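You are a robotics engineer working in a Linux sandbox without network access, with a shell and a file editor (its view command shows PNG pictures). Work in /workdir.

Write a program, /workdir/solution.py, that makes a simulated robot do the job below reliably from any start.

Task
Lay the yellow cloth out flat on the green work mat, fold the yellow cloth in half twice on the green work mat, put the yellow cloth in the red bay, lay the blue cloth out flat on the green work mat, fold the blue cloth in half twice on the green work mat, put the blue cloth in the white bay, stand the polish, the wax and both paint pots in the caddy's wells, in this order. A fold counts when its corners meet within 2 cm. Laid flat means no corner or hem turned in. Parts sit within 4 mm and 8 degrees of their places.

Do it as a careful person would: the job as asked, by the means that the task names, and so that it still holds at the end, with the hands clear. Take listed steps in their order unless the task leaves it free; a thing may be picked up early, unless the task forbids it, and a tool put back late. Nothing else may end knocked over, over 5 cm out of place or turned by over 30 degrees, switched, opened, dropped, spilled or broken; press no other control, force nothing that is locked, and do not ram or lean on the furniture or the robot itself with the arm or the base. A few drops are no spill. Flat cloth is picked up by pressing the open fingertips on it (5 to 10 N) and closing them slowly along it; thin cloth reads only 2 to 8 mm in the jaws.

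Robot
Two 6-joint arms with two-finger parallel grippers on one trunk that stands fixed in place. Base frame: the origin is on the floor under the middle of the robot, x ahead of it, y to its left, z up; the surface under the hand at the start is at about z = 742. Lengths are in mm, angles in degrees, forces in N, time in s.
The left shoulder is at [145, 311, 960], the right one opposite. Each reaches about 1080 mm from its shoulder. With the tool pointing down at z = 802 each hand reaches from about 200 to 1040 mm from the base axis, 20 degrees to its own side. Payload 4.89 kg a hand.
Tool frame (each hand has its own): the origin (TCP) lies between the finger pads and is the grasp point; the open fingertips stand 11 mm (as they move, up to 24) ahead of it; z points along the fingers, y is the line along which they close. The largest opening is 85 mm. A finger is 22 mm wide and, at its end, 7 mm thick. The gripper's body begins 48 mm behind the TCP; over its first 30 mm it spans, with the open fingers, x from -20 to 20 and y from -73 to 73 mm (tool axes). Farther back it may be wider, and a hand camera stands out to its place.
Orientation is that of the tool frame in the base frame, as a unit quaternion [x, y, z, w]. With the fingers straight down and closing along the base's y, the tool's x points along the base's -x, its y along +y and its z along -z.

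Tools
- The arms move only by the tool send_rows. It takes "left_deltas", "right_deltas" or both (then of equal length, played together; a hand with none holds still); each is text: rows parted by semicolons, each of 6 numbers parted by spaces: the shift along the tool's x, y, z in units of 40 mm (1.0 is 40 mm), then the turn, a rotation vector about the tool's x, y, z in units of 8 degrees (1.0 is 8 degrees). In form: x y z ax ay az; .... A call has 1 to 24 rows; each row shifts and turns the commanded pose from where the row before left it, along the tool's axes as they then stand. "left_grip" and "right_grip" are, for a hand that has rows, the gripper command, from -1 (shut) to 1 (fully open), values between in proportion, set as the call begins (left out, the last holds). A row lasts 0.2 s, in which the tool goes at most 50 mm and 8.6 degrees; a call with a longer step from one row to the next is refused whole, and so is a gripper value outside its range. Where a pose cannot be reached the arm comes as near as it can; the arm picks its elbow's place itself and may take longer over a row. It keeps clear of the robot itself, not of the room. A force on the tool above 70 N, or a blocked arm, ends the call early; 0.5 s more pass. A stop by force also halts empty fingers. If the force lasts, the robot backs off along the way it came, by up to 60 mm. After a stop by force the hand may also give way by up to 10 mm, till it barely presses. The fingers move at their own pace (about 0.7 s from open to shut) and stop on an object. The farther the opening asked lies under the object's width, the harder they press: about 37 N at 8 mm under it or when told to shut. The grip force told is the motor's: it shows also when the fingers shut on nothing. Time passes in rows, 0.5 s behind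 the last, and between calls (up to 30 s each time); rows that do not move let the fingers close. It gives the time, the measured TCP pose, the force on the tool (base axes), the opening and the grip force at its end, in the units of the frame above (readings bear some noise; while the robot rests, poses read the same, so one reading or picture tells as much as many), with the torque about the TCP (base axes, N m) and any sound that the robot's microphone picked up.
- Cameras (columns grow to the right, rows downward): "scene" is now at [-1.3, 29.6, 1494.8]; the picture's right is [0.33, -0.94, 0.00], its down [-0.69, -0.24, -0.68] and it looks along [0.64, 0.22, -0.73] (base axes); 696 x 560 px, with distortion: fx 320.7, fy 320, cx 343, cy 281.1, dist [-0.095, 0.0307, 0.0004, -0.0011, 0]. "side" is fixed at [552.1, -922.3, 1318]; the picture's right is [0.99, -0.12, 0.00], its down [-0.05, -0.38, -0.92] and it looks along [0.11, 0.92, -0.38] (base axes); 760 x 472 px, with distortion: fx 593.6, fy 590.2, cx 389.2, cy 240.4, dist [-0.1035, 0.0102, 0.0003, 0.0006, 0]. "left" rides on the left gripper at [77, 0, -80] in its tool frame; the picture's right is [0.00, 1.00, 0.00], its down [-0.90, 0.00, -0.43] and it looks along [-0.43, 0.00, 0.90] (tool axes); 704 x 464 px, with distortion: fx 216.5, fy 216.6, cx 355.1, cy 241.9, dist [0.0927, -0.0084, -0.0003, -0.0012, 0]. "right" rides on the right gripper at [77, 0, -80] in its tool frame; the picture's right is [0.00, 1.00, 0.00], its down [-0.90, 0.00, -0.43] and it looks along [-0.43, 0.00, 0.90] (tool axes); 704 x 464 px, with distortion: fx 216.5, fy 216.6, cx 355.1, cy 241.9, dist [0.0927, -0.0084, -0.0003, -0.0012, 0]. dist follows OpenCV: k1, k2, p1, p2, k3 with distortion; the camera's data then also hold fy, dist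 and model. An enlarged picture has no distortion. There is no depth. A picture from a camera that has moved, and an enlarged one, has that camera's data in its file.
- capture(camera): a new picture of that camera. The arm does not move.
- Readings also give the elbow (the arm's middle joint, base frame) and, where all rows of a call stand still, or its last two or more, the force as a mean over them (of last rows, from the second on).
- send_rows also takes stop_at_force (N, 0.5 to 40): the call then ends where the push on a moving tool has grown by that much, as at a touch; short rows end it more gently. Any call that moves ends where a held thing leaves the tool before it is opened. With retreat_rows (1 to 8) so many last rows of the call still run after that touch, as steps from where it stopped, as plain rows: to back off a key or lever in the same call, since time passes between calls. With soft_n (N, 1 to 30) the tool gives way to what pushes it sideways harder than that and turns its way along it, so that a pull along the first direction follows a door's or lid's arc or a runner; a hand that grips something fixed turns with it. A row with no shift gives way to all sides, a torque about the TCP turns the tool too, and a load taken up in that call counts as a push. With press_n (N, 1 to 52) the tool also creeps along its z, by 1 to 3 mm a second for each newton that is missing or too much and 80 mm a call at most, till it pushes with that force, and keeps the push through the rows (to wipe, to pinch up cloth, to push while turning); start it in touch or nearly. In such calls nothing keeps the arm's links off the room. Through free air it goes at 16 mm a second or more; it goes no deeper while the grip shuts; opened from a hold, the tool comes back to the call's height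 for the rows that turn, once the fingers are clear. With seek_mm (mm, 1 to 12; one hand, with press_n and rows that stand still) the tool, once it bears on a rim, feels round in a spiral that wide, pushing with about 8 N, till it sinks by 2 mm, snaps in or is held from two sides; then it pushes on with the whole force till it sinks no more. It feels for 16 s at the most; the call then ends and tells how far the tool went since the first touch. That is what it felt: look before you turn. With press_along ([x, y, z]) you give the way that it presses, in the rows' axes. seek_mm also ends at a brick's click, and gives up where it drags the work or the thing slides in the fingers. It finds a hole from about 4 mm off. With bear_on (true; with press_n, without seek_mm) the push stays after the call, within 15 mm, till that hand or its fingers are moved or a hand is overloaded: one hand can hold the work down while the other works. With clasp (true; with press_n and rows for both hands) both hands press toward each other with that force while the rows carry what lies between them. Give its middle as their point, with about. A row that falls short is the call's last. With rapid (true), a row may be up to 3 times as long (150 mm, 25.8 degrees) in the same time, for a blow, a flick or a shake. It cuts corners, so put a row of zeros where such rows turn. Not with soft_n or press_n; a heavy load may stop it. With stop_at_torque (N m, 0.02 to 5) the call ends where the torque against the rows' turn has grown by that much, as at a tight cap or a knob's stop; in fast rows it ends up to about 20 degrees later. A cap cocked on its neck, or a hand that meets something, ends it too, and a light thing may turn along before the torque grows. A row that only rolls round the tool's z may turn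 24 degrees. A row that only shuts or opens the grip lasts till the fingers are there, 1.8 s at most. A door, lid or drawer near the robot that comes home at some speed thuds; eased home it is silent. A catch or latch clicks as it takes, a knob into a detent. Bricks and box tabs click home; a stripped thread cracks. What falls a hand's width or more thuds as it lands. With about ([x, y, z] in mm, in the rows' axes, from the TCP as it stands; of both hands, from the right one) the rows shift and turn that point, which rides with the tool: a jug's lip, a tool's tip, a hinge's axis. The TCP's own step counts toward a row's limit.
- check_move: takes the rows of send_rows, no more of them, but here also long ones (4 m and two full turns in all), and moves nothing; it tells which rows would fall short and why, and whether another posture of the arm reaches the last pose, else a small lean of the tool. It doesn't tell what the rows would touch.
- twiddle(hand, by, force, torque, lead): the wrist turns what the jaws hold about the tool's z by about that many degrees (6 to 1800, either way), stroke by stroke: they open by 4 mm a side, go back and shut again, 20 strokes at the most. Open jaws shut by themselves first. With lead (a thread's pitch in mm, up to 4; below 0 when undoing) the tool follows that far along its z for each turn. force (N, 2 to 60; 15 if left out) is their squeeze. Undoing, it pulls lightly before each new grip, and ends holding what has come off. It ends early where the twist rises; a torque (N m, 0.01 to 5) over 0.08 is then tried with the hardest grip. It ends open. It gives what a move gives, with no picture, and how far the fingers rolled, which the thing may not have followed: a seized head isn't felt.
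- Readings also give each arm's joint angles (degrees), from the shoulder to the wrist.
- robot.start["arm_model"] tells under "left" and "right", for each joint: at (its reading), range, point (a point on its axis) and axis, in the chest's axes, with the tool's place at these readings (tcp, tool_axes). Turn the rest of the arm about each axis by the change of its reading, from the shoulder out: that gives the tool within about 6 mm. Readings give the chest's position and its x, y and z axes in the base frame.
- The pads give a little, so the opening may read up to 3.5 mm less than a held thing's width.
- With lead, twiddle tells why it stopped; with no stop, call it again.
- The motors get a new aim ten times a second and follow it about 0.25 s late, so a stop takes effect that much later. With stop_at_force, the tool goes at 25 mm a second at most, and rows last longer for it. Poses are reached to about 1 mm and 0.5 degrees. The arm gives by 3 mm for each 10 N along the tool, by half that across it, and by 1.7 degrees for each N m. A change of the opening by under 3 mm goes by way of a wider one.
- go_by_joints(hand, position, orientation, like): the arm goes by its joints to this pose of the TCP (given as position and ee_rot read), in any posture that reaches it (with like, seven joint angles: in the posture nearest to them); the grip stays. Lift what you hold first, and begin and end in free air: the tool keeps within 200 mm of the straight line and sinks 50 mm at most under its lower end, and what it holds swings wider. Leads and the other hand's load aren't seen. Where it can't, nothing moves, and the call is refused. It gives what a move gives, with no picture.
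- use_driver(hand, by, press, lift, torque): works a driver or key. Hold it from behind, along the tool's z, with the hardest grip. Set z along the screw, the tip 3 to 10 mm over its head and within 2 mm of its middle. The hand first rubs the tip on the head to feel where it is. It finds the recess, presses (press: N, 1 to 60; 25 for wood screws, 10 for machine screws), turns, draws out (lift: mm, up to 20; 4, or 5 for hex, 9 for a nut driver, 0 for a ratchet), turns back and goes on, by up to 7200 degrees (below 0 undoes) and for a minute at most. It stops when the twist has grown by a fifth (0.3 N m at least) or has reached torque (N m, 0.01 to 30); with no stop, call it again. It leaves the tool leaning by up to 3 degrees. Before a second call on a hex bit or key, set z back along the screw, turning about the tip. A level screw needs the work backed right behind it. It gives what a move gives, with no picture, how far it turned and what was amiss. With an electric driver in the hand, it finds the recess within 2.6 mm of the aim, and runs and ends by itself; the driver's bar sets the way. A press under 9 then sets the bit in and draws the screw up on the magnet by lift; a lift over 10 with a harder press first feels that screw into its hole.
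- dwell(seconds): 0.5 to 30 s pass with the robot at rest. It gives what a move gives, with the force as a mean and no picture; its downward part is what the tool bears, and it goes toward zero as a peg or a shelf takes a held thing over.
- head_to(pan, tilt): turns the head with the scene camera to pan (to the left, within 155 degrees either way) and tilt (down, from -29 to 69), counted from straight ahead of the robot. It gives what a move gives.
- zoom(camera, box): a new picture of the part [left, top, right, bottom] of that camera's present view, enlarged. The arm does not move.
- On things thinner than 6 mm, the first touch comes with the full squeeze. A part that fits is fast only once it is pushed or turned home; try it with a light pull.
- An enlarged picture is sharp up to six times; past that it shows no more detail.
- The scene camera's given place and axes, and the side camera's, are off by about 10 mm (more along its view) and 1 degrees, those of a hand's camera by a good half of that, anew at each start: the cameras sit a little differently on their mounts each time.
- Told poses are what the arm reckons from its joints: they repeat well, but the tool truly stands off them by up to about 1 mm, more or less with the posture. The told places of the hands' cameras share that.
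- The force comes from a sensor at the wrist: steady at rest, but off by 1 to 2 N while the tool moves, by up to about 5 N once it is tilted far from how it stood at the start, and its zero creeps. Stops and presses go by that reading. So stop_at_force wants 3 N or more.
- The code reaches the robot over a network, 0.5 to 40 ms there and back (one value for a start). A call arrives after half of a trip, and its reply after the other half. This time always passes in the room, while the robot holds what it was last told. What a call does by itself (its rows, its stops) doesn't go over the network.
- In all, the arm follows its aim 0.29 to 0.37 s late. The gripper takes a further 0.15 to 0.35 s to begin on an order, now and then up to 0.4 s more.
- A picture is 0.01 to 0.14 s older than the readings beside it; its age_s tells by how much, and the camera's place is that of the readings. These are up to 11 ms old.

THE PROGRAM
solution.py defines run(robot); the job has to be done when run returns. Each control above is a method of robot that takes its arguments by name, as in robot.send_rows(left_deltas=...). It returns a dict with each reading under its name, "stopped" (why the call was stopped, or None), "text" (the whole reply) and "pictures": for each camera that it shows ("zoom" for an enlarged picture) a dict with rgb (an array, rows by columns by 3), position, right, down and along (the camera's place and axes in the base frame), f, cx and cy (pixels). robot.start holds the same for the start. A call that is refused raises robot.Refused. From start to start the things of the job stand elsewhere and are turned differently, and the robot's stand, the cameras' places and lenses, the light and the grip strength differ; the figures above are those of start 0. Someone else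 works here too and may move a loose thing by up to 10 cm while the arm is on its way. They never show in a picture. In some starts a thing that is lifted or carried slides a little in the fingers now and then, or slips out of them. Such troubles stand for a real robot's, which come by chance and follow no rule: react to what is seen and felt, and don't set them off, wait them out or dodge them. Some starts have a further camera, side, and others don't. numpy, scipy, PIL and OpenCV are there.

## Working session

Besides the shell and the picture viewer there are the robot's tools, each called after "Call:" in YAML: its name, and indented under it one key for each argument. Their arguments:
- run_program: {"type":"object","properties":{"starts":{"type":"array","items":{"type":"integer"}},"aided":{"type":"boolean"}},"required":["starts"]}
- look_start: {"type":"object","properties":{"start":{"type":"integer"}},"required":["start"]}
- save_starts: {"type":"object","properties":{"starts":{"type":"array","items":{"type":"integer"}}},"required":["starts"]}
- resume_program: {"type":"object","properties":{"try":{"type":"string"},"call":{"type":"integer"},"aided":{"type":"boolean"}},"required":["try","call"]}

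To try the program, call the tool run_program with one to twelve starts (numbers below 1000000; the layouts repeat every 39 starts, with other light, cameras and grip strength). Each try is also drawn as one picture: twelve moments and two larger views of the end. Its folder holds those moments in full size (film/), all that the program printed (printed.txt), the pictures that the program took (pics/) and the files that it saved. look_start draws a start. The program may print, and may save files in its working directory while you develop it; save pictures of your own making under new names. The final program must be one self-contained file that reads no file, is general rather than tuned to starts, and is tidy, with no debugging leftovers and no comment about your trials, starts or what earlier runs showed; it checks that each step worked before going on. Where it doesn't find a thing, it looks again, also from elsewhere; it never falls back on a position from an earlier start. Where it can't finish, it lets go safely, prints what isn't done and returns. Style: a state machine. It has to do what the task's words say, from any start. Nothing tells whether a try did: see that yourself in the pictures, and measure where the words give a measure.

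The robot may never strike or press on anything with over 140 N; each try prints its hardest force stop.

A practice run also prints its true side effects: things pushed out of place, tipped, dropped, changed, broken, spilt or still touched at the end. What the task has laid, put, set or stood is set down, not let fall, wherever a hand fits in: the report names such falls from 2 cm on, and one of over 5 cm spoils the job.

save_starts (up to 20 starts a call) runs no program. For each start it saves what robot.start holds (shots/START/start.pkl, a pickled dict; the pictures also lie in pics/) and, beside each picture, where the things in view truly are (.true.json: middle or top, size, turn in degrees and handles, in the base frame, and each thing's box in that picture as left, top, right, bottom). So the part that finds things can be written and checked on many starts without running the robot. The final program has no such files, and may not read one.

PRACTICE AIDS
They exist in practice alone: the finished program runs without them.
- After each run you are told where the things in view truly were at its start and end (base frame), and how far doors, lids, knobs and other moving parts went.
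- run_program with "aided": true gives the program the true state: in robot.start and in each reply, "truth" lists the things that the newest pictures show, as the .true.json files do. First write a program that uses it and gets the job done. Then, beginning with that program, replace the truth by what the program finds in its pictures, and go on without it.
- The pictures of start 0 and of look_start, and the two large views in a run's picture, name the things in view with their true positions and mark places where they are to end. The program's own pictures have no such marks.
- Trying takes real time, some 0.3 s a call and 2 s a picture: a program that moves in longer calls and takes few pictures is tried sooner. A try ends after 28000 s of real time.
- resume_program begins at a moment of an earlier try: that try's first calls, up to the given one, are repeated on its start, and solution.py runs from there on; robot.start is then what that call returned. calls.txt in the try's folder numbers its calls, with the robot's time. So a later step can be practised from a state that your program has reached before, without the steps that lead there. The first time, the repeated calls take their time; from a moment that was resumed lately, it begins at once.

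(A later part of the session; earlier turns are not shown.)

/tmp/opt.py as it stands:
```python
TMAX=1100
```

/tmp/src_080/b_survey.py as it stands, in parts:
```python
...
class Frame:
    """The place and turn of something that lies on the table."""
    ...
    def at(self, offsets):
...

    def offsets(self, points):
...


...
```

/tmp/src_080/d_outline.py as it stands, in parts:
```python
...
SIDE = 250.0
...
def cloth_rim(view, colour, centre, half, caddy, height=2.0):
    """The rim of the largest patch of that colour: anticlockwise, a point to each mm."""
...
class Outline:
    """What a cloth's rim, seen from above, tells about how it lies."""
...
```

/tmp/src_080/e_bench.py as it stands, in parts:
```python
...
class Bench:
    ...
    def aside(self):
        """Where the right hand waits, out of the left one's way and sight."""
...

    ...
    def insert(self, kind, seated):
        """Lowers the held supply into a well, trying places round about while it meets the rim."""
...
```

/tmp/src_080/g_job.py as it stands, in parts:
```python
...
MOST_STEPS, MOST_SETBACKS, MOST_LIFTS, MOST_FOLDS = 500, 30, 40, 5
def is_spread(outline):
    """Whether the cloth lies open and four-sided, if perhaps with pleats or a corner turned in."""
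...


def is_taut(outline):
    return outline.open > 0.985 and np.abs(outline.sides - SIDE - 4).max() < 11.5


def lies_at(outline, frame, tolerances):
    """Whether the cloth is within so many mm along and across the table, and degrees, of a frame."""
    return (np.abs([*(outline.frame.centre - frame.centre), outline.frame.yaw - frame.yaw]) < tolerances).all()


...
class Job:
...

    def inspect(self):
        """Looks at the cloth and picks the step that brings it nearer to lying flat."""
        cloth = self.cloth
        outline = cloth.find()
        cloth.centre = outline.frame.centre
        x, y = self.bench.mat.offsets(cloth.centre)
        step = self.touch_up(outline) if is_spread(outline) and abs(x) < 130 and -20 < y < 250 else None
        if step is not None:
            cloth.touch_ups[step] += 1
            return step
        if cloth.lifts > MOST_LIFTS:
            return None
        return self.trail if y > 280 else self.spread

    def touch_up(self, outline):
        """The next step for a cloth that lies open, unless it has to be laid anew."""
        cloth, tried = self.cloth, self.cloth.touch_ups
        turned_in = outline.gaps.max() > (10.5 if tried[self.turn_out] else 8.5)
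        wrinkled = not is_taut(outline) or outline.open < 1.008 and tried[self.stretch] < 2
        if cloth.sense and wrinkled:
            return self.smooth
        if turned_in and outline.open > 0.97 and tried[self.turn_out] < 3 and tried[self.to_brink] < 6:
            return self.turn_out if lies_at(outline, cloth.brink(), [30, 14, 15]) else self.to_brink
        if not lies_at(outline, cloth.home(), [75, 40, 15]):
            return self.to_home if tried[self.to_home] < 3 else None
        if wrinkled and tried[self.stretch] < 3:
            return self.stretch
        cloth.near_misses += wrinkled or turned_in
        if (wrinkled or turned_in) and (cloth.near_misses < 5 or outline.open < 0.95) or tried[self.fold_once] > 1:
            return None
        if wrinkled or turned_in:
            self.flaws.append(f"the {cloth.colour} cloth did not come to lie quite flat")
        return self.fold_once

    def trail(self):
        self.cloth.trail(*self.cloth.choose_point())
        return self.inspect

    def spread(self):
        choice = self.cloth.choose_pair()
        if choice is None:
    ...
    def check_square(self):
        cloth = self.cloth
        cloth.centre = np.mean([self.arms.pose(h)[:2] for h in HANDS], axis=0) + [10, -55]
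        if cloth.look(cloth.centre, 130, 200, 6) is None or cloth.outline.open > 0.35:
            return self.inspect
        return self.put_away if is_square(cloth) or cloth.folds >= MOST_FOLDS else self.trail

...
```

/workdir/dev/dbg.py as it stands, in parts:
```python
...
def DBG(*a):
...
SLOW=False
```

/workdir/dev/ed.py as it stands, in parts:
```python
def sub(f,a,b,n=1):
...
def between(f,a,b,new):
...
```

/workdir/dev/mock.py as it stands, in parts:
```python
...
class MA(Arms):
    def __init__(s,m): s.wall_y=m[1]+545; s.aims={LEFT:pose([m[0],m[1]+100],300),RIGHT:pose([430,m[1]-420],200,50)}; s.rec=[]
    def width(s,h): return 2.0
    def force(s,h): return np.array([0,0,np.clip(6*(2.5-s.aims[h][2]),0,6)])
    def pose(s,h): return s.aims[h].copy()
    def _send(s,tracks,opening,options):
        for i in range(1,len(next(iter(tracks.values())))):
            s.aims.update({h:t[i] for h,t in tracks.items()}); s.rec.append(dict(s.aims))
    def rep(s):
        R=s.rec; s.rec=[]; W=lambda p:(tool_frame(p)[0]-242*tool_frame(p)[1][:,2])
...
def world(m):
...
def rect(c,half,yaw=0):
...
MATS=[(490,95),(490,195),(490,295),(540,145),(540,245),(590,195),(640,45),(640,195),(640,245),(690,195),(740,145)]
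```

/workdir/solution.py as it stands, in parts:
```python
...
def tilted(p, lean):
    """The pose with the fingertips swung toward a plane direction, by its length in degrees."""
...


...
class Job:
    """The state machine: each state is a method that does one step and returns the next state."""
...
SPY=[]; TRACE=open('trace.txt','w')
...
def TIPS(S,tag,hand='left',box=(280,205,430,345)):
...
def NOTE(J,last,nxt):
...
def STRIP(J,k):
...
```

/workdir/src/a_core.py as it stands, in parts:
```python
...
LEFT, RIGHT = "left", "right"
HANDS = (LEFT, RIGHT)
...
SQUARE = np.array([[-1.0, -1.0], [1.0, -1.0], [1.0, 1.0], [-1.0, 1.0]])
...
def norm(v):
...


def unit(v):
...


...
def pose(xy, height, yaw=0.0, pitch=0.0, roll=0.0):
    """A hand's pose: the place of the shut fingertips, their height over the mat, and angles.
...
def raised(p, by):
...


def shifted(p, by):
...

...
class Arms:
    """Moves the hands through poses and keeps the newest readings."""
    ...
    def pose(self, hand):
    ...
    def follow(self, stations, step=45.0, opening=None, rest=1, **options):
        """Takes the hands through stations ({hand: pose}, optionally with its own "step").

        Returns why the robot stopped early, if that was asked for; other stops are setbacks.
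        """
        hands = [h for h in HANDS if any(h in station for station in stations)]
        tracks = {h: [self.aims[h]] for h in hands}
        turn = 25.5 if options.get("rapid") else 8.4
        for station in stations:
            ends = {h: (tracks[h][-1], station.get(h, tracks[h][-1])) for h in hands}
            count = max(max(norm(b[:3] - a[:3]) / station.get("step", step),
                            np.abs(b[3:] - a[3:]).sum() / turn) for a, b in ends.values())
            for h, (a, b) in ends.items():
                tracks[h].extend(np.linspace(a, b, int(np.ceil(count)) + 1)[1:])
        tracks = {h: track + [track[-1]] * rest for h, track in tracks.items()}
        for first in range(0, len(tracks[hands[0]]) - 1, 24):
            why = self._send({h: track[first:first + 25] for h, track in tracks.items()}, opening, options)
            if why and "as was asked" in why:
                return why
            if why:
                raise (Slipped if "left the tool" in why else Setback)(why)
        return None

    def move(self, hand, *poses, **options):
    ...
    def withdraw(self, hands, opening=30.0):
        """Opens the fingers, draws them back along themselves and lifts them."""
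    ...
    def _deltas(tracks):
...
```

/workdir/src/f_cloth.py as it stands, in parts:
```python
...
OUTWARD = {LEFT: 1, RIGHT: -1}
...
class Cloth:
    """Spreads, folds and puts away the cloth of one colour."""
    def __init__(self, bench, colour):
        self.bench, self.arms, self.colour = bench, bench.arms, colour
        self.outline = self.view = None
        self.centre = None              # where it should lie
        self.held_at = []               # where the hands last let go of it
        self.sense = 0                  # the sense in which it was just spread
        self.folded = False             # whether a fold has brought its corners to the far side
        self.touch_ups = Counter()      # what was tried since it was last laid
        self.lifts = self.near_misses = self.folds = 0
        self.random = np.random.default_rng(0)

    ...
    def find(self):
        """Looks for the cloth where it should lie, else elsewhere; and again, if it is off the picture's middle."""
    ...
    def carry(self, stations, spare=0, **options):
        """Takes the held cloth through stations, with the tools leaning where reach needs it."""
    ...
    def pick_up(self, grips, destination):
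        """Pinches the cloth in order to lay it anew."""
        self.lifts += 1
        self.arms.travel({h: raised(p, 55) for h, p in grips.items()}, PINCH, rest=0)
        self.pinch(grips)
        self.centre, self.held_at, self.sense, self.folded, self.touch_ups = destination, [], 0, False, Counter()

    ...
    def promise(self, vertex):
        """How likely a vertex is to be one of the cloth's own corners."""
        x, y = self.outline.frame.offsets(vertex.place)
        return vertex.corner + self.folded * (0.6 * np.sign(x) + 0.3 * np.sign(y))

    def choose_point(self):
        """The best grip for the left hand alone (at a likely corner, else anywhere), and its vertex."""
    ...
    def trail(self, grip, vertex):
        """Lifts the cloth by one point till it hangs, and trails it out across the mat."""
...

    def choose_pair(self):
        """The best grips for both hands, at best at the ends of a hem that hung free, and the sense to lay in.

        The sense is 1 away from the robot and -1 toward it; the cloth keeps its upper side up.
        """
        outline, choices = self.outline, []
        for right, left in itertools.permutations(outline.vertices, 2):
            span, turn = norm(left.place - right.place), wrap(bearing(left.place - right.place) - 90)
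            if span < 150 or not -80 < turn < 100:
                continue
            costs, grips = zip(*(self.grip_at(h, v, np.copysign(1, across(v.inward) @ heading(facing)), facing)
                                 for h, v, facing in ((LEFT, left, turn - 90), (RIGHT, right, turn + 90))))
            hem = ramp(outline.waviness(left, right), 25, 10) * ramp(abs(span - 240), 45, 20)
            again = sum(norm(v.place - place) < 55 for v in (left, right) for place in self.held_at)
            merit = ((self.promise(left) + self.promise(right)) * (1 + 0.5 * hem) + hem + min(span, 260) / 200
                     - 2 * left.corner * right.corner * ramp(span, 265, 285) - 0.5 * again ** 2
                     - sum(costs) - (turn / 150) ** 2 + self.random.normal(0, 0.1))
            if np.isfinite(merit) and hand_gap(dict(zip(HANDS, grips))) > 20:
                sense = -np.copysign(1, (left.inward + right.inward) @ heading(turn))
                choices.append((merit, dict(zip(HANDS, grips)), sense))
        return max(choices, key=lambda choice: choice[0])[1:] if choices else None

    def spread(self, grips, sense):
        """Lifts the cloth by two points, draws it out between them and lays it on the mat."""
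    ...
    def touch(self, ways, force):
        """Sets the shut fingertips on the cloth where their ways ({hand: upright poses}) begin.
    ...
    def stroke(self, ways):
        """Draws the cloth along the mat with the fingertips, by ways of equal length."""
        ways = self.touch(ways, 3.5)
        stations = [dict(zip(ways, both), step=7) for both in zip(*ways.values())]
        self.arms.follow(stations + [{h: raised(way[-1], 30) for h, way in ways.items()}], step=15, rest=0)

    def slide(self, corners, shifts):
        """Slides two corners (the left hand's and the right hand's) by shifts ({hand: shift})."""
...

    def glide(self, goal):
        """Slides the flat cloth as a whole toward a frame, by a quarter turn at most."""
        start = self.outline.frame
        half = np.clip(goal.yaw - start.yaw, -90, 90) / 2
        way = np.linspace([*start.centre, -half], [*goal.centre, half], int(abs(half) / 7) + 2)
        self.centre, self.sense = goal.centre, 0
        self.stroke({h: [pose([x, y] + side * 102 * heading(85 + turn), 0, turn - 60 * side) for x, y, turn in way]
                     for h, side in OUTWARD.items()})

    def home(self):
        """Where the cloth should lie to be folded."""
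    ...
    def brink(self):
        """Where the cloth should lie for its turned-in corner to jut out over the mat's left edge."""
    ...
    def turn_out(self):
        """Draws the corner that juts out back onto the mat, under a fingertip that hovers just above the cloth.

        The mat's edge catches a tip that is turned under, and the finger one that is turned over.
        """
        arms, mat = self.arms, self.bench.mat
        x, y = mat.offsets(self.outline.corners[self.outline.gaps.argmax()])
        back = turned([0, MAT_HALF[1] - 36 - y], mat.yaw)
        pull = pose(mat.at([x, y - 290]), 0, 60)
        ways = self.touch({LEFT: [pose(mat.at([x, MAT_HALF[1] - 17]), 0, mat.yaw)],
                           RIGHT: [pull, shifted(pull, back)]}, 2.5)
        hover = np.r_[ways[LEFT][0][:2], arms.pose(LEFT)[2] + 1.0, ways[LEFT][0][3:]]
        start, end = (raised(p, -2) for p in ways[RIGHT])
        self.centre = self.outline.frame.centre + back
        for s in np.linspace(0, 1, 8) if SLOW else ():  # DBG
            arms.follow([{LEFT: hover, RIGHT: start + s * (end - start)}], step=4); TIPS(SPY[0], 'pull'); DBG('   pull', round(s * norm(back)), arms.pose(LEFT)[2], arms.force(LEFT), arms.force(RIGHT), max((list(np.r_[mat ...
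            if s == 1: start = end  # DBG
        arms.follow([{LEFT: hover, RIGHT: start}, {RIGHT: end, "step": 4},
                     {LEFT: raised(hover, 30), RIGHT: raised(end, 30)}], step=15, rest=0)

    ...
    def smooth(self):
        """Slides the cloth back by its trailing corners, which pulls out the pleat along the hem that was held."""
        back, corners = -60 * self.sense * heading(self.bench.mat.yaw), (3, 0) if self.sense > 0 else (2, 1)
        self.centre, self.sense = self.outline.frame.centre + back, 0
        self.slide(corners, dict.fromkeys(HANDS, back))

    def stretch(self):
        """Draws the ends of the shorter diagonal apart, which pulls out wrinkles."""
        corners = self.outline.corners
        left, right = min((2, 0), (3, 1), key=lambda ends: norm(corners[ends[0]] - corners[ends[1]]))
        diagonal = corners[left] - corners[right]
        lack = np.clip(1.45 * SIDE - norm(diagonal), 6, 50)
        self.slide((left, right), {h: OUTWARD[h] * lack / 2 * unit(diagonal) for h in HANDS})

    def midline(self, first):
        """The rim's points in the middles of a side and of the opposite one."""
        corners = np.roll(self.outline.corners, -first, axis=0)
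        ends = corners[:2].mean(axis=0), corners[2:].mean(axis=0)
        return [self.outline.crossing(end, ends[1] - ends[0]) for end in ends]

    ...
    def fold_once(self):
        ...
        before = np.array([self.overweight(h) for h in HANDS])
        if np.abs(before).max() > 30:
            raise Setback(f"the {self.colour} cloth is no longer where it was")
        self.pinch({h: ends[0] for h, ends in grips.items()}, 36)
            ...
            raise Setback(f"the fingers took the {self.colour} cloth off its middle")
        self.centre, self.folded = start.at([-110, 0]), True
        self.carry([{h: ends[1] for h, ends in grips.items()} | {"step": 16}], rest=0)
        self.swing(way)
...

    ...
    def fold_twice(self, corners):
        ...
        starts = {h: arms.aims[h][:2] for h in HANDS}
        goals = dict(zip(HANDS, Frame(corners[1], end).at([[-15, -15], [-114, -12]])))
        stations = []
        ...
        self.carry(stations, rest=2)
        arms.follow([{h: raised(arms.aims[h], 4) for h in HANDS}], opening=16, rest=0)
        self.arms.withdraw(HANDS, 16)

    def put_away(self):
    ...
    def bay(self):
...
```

```bash
cd /workdir; cp -r src /tmp/src_085; python3 - <<'E'
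import sys; sys.path.insert(0,'dev')
from ed import *
sub('a_core.py','''        turn = 25.5 if options.get("rapid") else 8.4
''','''        turn, order = (25.0, 2) if options.get("rapid") else (8.4, 1)
''')
sub('a_core.py','''np.abs(b[3:] - a[3:]).sum() / turn) for''','''np.linalg.norm(b[3:] - a[3:], order) / turn) for''')
F='f_cloth.py'
sub(F,'''        self.folded = False             # whether a fold has brought its corners to the far side
''','''        self.layers = 1                 # how thick it was last laid
''')
sub(F,'''self.centre, self.held_at, self.sense, self.folded, self.touch_ups = destination, [], 0, False, Counter()''','''self.centre, self.held_at, self.sense, self.layers, self.tried = destination, [], 0, 1, Counter()''')
sub(F,'''        self.touch_ups = Counter()      # what''','''        self.tried = Counter()          # what''')
sub(F,'''        """How likely a vertex is to be one of the cloth's own corners."""''','''        """How likely a vertex is to be one of the cloth's own corners; folds bring them to the far left."""''')
sub(F,'self.folded * (0.6','(self.layers > 1) * (0.6')
sub(F,'self.centre, self.folded = start.at([-110, 0]), True','self.centre, self.layers = start.at([-110, 0]), 2')
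sub(F,'''    def choose_pair(self):''','''    def crowds(self, view):
        """Whether the picture shows this cloth on the part of the mat that the other one needs."""
        mat = self.bench.mat
        rim = cloth_rim(view, self.colour, mat.at([0, 170]), 300, self.bench.caddy)
        if rim is None or mat.offsets(rim)[:, 1].min() > 255:
            return False
        self.centre = rim.mean(axis=0)
        return True

    def set_aside(self):
        """Lifts the cloth by one point and lowers it in a heap beside the mat."""
        grip, place = self.choose_point()[0], self.bench.mat.at([130, 390])
        yaw = np.clip(grip[3], -30, 90)
        self.pick_up({LEFT: grip}, None)
        self.carry([{LEFT: pose(*station)} for station in ((grip, 100, grip[3]), (grip, 385, yaw), (place, 385, yaw),
                                                           (place + [0, 30], 45, yaw))], step=25)
        self.arms.withdraw([LEFT])

    def choose_pair(self):''')
sub(F,'''        ways = self.touch(ways, 3.5)
        stations = [dict(zip(ways, both), step=7) for both in zip(*ways.values())]''','''        ways = self.touch(ways, 3.5)
        stations = [dict(zip(ways, raised(np.array(both), -0.7)), step=7) for both in zip(*ways.values())]''')
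sub(F,'''    def glide(self, goal):''','''    def expect(self, shift, turn=0.0):
        """Notes how the cloth is about to be slid."""
        start = self.outline.frame
        self.centre, self.sense = start.centre + shift, 0
        self.held_at = [Frame(self.centre, start.yaw + turn).at(start.offsets(p)) for p in self.held_at]

    def glide(self, goal):''')
sub(F,'''        self.centre, self.sense = goal.centre, 0
''','''        self.expect(goal.centre - start.centre, 2 * half)
''')
sub(F,'''        self.centre = self.outline.frame.centre + back
''','''        self.expect(back)
''')
between(F,'''        for s in np.linspace(0, 1, 8) if SLOW''','''        arms.follow([{LEFT: hover, RIGHT: start}''','')
sub(F,'''        self.centre, self.sense = self.outline.frame.centre + back, 0
''','''        self.expect(0.7 * back)
''')
between(F,'''    def stretch(self):''','''    def midline''','''    def stretch(self):
        """Draws apart the two corners that lack most of their distance, which pulls out wrinkles."""
        corners = self.outline.corners

        def lack(ends):
            return norm(SQUARE[ends[0]] - SQUARE[ends[1]]) * 0.512 * SIDE - norm(corners[ends[0]] - corners[ends[1]])

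        left, right = max((2, 0), (3, 1), (2, 1), (3, 0), (2, 3), (1, 0), key=lack)
        shift = np.clip(lack((left, right)), 6, 50) / 2 * unit(corners[left] - corners[right])
        DBG('   stretch', left, right, shift)
        self.slide((left, right), {h: OUTWARD[h] * shift for h in HANDS})

''')
sub(F,'[[-15, -15], [-114, -12]]','[[-15, -30], [-114, -19]]')
sub(F,'''        arms.follow([{h: raised(arms.aims[h], 4) for h in HANDS}], opening=16, rest=0)
        self.arms.withdraw(HANDS, 16)
''','''        self.centre, self.layers = Frame(corners[1], end).at([-62, -62]), 4
        arms.follow([{h: raised(arms.aims[h], 4) for h in HANDS}], opening=16, rest=0)
        arms.withdraw(HANDS, 16)
        arms.move(RIGHT, shifted(arms.aims[RIGHT], [20, -90]), rest=0)
''')
G='g_job.py'
s=open('src/'+G).read().replace('touch_ups','tried'); open('src/'+G,'w').write(s)
E
dev/log.sh 080_start26 'SETBACK|strip|check_' 330; grep -n "blocked" -B6 runs/080_start26/trace.txt | cut -c1-220 | head -30
```

```text
== 080_start26
[102 184s] SETBACK spread stopped in row 4 (right hand): the held thing left the tool; the commanded pose is now the ([532, 371, 30, -39, 0, 0], 2.0) ([671, 240, 29, 168, -0, 0], 0.0)
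[218 429s] SETBACK spread the fingers missed the cloth ([544, 382, 1, -45, 0, 0], 2.4) ([677, 243, 27, 129, -0, -0], 30.4)
[339 677s] strip [128 67 125 314 -4 314] [247 129] [8 6 1] T [17 20] [120 317 1 123 69 24 118 76 42 120 307 15]
[350 702s] SETBACK check_square an arm fell short of its aim ([616, 419, 116, -15, -0, -30], 85.2) ([493, 406, 110, 90, 0, -45], 85.2)
[351 702s] SETBACK inspect an arm fell short of its aim ([616, 419, 116, -15, -0, -30], 85.2) ([493, 406, 112, 90, 0, -45], 85.2)
[352 704s] SETBACK inspect an arm fell short of its aim ([616, 414, 132, -14, -0, -27], 85.2) ([493, 406, 112, 90, 0, -45], 85.2)
[534 1110s] SETBACK spread the fingers missed the cloth ([ 610, 575, 26, -120, -0, -0], 30.4) ([593, 383, 5, 94, 16, -0], 2.4)
```

```bash
cd /workdir; python3 - <<'E'
import sys; sys.path.insert(0,'dev')
from ed import *
F='f_cloth.py'; G='g_job.py'
sub(F,'[20, -90]','[30, -110]')
between(G,'''def is_taut''','''def lies_at''','''def is_taut(outline, slack=11.5):
    return outline.open > 0.985 and np.abs(outline.sides - SIDE - 4).max() < slack


''')
between(G,'''    def inspect(self):''','''    def trail(self):''','''    def inspect(self):
        """Looks at the cloth and picks the step that brings it nearer to lying flat."""
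        cloth = self.cloth
        outline = cloth.find()
        cloth.centre = outline.frame.centre
        if cloth.layers == 4 and outline.open < 0.35 and cloth.tried[self.check_square] < 3:
            return self.check_bay if norm(cloth.centre - cloth.bay().centre) < 40 else self.check_square
        if any(other.crowds(cloth.view) and other.lifts < 4 for other in self.cloths[1:]):
            return self.make_room
        x, y = self.bench.mat.offsets(cloth.centre)
        step = self.touch_up(outline) if is_spread(outline) and abs(x) < 130 and -20 < y < 250 else None
        if step is not None:
            cloth.tried[step] += 1
            return step
        if cloth.lifts > MOST_LIFTS:
            return None
        return self.trail if y > 280 else self.spread

    def touch_up(self, outline):
        """The next step for a cloth that lies open, unless it has to be laid anew."""
        cloth, tried = self.cloth, self.cloth.tried
        turned_in = outline.gaps.max() > (10.5 if tried[self.turn_out] else 8.5)
        wrinkled = not is_taut(outline) or outline.open < 1.008 and tried[self.stretch] < 2
        if cloth.sense and wrinkled:
            return self.smooth
        if turned_in and tried[self.turn_out] < 3:
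            if lies_at(outline, cloth.brink(), [30, 14, 15]):
                return self.turn_out
            if (outline.open > 0.97 or tried[self.to_brink]) and tried[self.to_brink] < 6:
                return self.to_brink
        if not lies_at(outline, cloth.home(), [75, 40, 15]):
            return self.to_home if tried[self.to_home] < 3 else None
        if wrinkled and tried[self.stretch] < 3:
            return self.stretch
        if turned_in or wrinkled and not (outline.open > 1.005 and is_taut(outline, 22)):
            cloth.near_misses += 1
            if cloth.near_misses < 6 or outline.open < 0.95:
                return None
            self.flaws.append(f"the {cloth.colour} cloth did not come to lie quite flat")
        return self.fold_once if tried[self.fold_once] < 2 else None

    def make_room(self):
        self.cloths[1].find()
        self.cloths[1].set_aside()
        return self.inspect

''')
sub(G,'''        cloth.centre = np.mean([self.arms.pose(h)[:2] for h in HANDS], axis=0) + [10, -55]
        if cloth.look''','''        cloth.tried[self.check_square] += 1
        if cloth.look''')
E
python3 - <<'E'
s=open('/workdir/dev/mock.py').read()
s=s.replace("s.rec=[]\n    def width","s.rec=[]; s.readings={'time_s':0}; s.rapid=[]\n    def width")
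s=s.replace("    def _send(s,tracks,opening,options):\n","""    def _send(s,tracks,opening,options):
        if options.get('rapid'):
            r=np.array([[x.split() for x in t.split(';')] for t in Arms._deltas(tracks).values()],float); s.rapid.append((r.shape[1],round(np.linalg.norm(r[...,:3],axis=-1).max()*40),round(np.linalg.norm(r[...,3:],axis=-1).max()*8)))
""")
open('/workdir/dev/mock.py','w').write(s)
E
cat > /tmp/t4.py <<'E'
exec(open('/workdir/dev/mock.py').read()); SLOW=False
def quad(k): return Outline(np.vstack([np.linspace(a,b,int(norm(b-a)),endpoint=False) for a,b in zip(k,np.roll(k,-1,0))]))
for m in MATS:
    A,B=world(m); C=Cloth(B,'yellow'); out=[]
    def tr(n,f):
        try: f(); r=A.rep().split(' st ')[0]; out.append(n+' '+r.split(' ',1)[1].replace('bad [0, 0]','')+''.join(map(str,A.rapid)))
        except Setback as e: out.append(n+' FAIL'); A.rec=[]
        A.aims={LEFT:pose([m[0],m[1]+100],300),RIGHT:B.aside()}; A.rapid=[]
    for pr in ((2,0),(3,1),(2,1),(3,0),(2,3),(1,0)):
        C.outline=rect(C.home().centre,125); k=C.outline.corners; sh=8*unit(k[pr[0]]-k[pr[1]]); tr('%d%d'%pr,lambda:C.slide(pr,{h:OUTWARD[h]*sh for h in HANDS}))
    for sense in (1,-1):
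        C.outline=rect(C.home().centre,125); c=C.home().centre
        tr('sp',lambda:C.spread({LEFT:pose(c+[100*sense,108],0,-90),RIGHT:pose(c+[100*sense,-108],0,90)},sense))
    C.overweight=lambda h:0; C.outline=rect(C.home().centre,127); tr('f1',C.fold_once)
    C.outline=rect(B.mat.at([0,250]),70); tr('as',C.set_aside)
    print(m,' | '.join(out).replace('gap ',''))
E
python3 /tmp/t4.py
```

```text
(490, 95) 20 126  | 31 176  | 21 86  | 30 86  | 23 22  | 10 24  | sp 82 (8, 132, 8) | sp 82 (8, 132, 8) | f1 56 (7, 117, 15) | as 427 
(490, 195) 20 111  | 31 176  | 21 86  | 30 86  | 23 16  | 10 15  | sp 82 (8, 132, 8) | sp 82 (8, 132, 8) | f1 56 (7, 117, 15) | as 425 
(490, 295) 20 100  | 31 176  | 21 85  | 30 65  | 23 40  | 10 23  | sp 59 (8, 132, 12) | sp 63 (8, 132, 16) | f1 56 (7, 117, 15) | as 403 
(540, 145) 20 119  | 31 176  | 21 86  | 30 86  | 23 20  | 10 19  | sp 82 (8, 132, 8) | sp 82 (8, 132, 8) | f1 56 (7, 117, 15) | as 435 
(540, 245) 20 106  | 31 176  | 21 86  | 30 81  | 23 19  | 10 27  | sp 73 (8, 132, 8) | sp 79 (8, 132, 20) | f1 56 (7, 117, 15) | as 416 
(590, 195) 20 112  | 31 174  | 21 86  | 30 86  | 23 19  | 10 15  | sp 82 (8, 132, 8) | sp 82 (8, 132, 20) | f1 56 (7, 117, 15) | as 430 
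(640, 45) 20 133  | 31 166  | 21 86  | 30 86  | 23 26  | 10 27  | sp 82 (8, 132, 8) | sp 82 (8, 132, 8) | f1 56 (7, 117, 15) | as 464 bad [22, 0]
(640, 195) 20 113  | 31 172  | 21 86  | 30 86  | 23 20  | 10 15  | sp 82 (8, 132, 8) | sp 82 (8, 132, 20) | f1 56 (7, 117, 15) | as 439 
(640, 245) 20 107  | 31 171  | 21 86  | 30 84  | 23 32  | 10 27  | sp 79 (8, 132, 12) | sp 82 (8, 132, 20) | f1 56 (7, 117, 15) | as 431 
(690, 195) 20 113  | 31 167  | 21 86  | 30 86  | 23 21  | 10 15  | sp 82 (8, 132, 12) | sp 82 (8, 132, 20) | f1 56 (7, 117, 15) | as 452 
(740, 145) 20 120  | 31 164  | 21 95  | 30 86  | 23 23  | 10 18  | sp 82 (8, 132, 12) | sp 82 (8, 132, 24) | f1 56 (7, 117, 16) | as 476 
```

```bash
cd /workdir; python3 - <<'E'
import sys; sys.path.insert(0,'dev')
from ed import *
F='f_cloth.py'
between(F,'''        yaw = np.clip(grip[3], -30, 90)''','''        self.arms.withdraw([LEFT])''','''        above = tilted(pose(place, 385), [0, 24])
        self.pick_up({LEFT: grip}, None)
        self.carry([{LEFT: p} for p in (raised(grip, 100), pose(grip, 385), above, raised(above, -345))], step=25)
''')
sub(F,'[130, 390]','[130, 410]')
E
python3 /tmp/t4.py | sed 's/.*| as/as/' | tr '\n' ' '
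cat > dev/final.py <<'E'
import glob,re,ast,sys
HEAD='''"""Spreads and folds two cloths, puts them in their bays, and stands the supplies in the caddy's wells.

Job is the state machine. Bench, Cloth and Arms hold the skills that its states use. All is found
with the left hand's camera, which is first calibrated on the edges of the work mat.
"""
'''
TAIL='''

def run(robot):
    Job(robot).run()
'''
src=''.join(open(f).read() for f in sorted(glob.glob('/workdir/src/*.py')))
out=[l for l in src.split('\n') if not l.rstrip().endswith('# DBG') and not re.match(r'\s*(if .*: )?DBG\(',l)]
text=HEAD+'\n'.join(out)+TAIL
assert not re.search(r'DBG|SPY|NOTE|STRIP|TIPS|SLOW',text)
tree=ast.parse(text)
names={n.id for n in ast.walk(tree) if isinstance(n,ast.Name) and isinstance(n.ctx,ast.Load)}|{n.attr for n in ast.walk(tree) if isinstance(n,ast.Attribute) and isinstance(n.ctx,ast.Load)}
defs={n.name for n in ast.walk(tree) if isinstance(n,(ast.FunctionDef,ast.ClassDef))}|{n.id for n in ast.walk(tree) if isinstance(n,ast.Name) and isinstance(n.ctx,ast.Store)}|{n.attr for n in ast.walk(tree) if isinstance(n,ast.Attribute) and isinstance(n.ctx,ast.Store)}
print('unused',sorted(d for d in defs-names if not d.startswith('_')), 'long',[i+1 for i,l in enumerate(text.split('\n')) if len(l)>120], 'lines',text.count('\n'))
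open(sys.argv[1] if len(sys.argv)>1 else '/workdir/solution.py','w').write(text)
E
python3 dev/final.py /tmp/final.py; echo "TMAX=750" > /tmp/opt.py; dev/mk.sh dev/main.py /tmp/opt.py
```

```text
as 427  as 425  as 403  as 435  as 416  as 430  as 464  as 439  as 431  as 452  as 476  unused [] long [964, 1165] lines 1658
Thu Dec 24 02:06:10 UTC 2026
```

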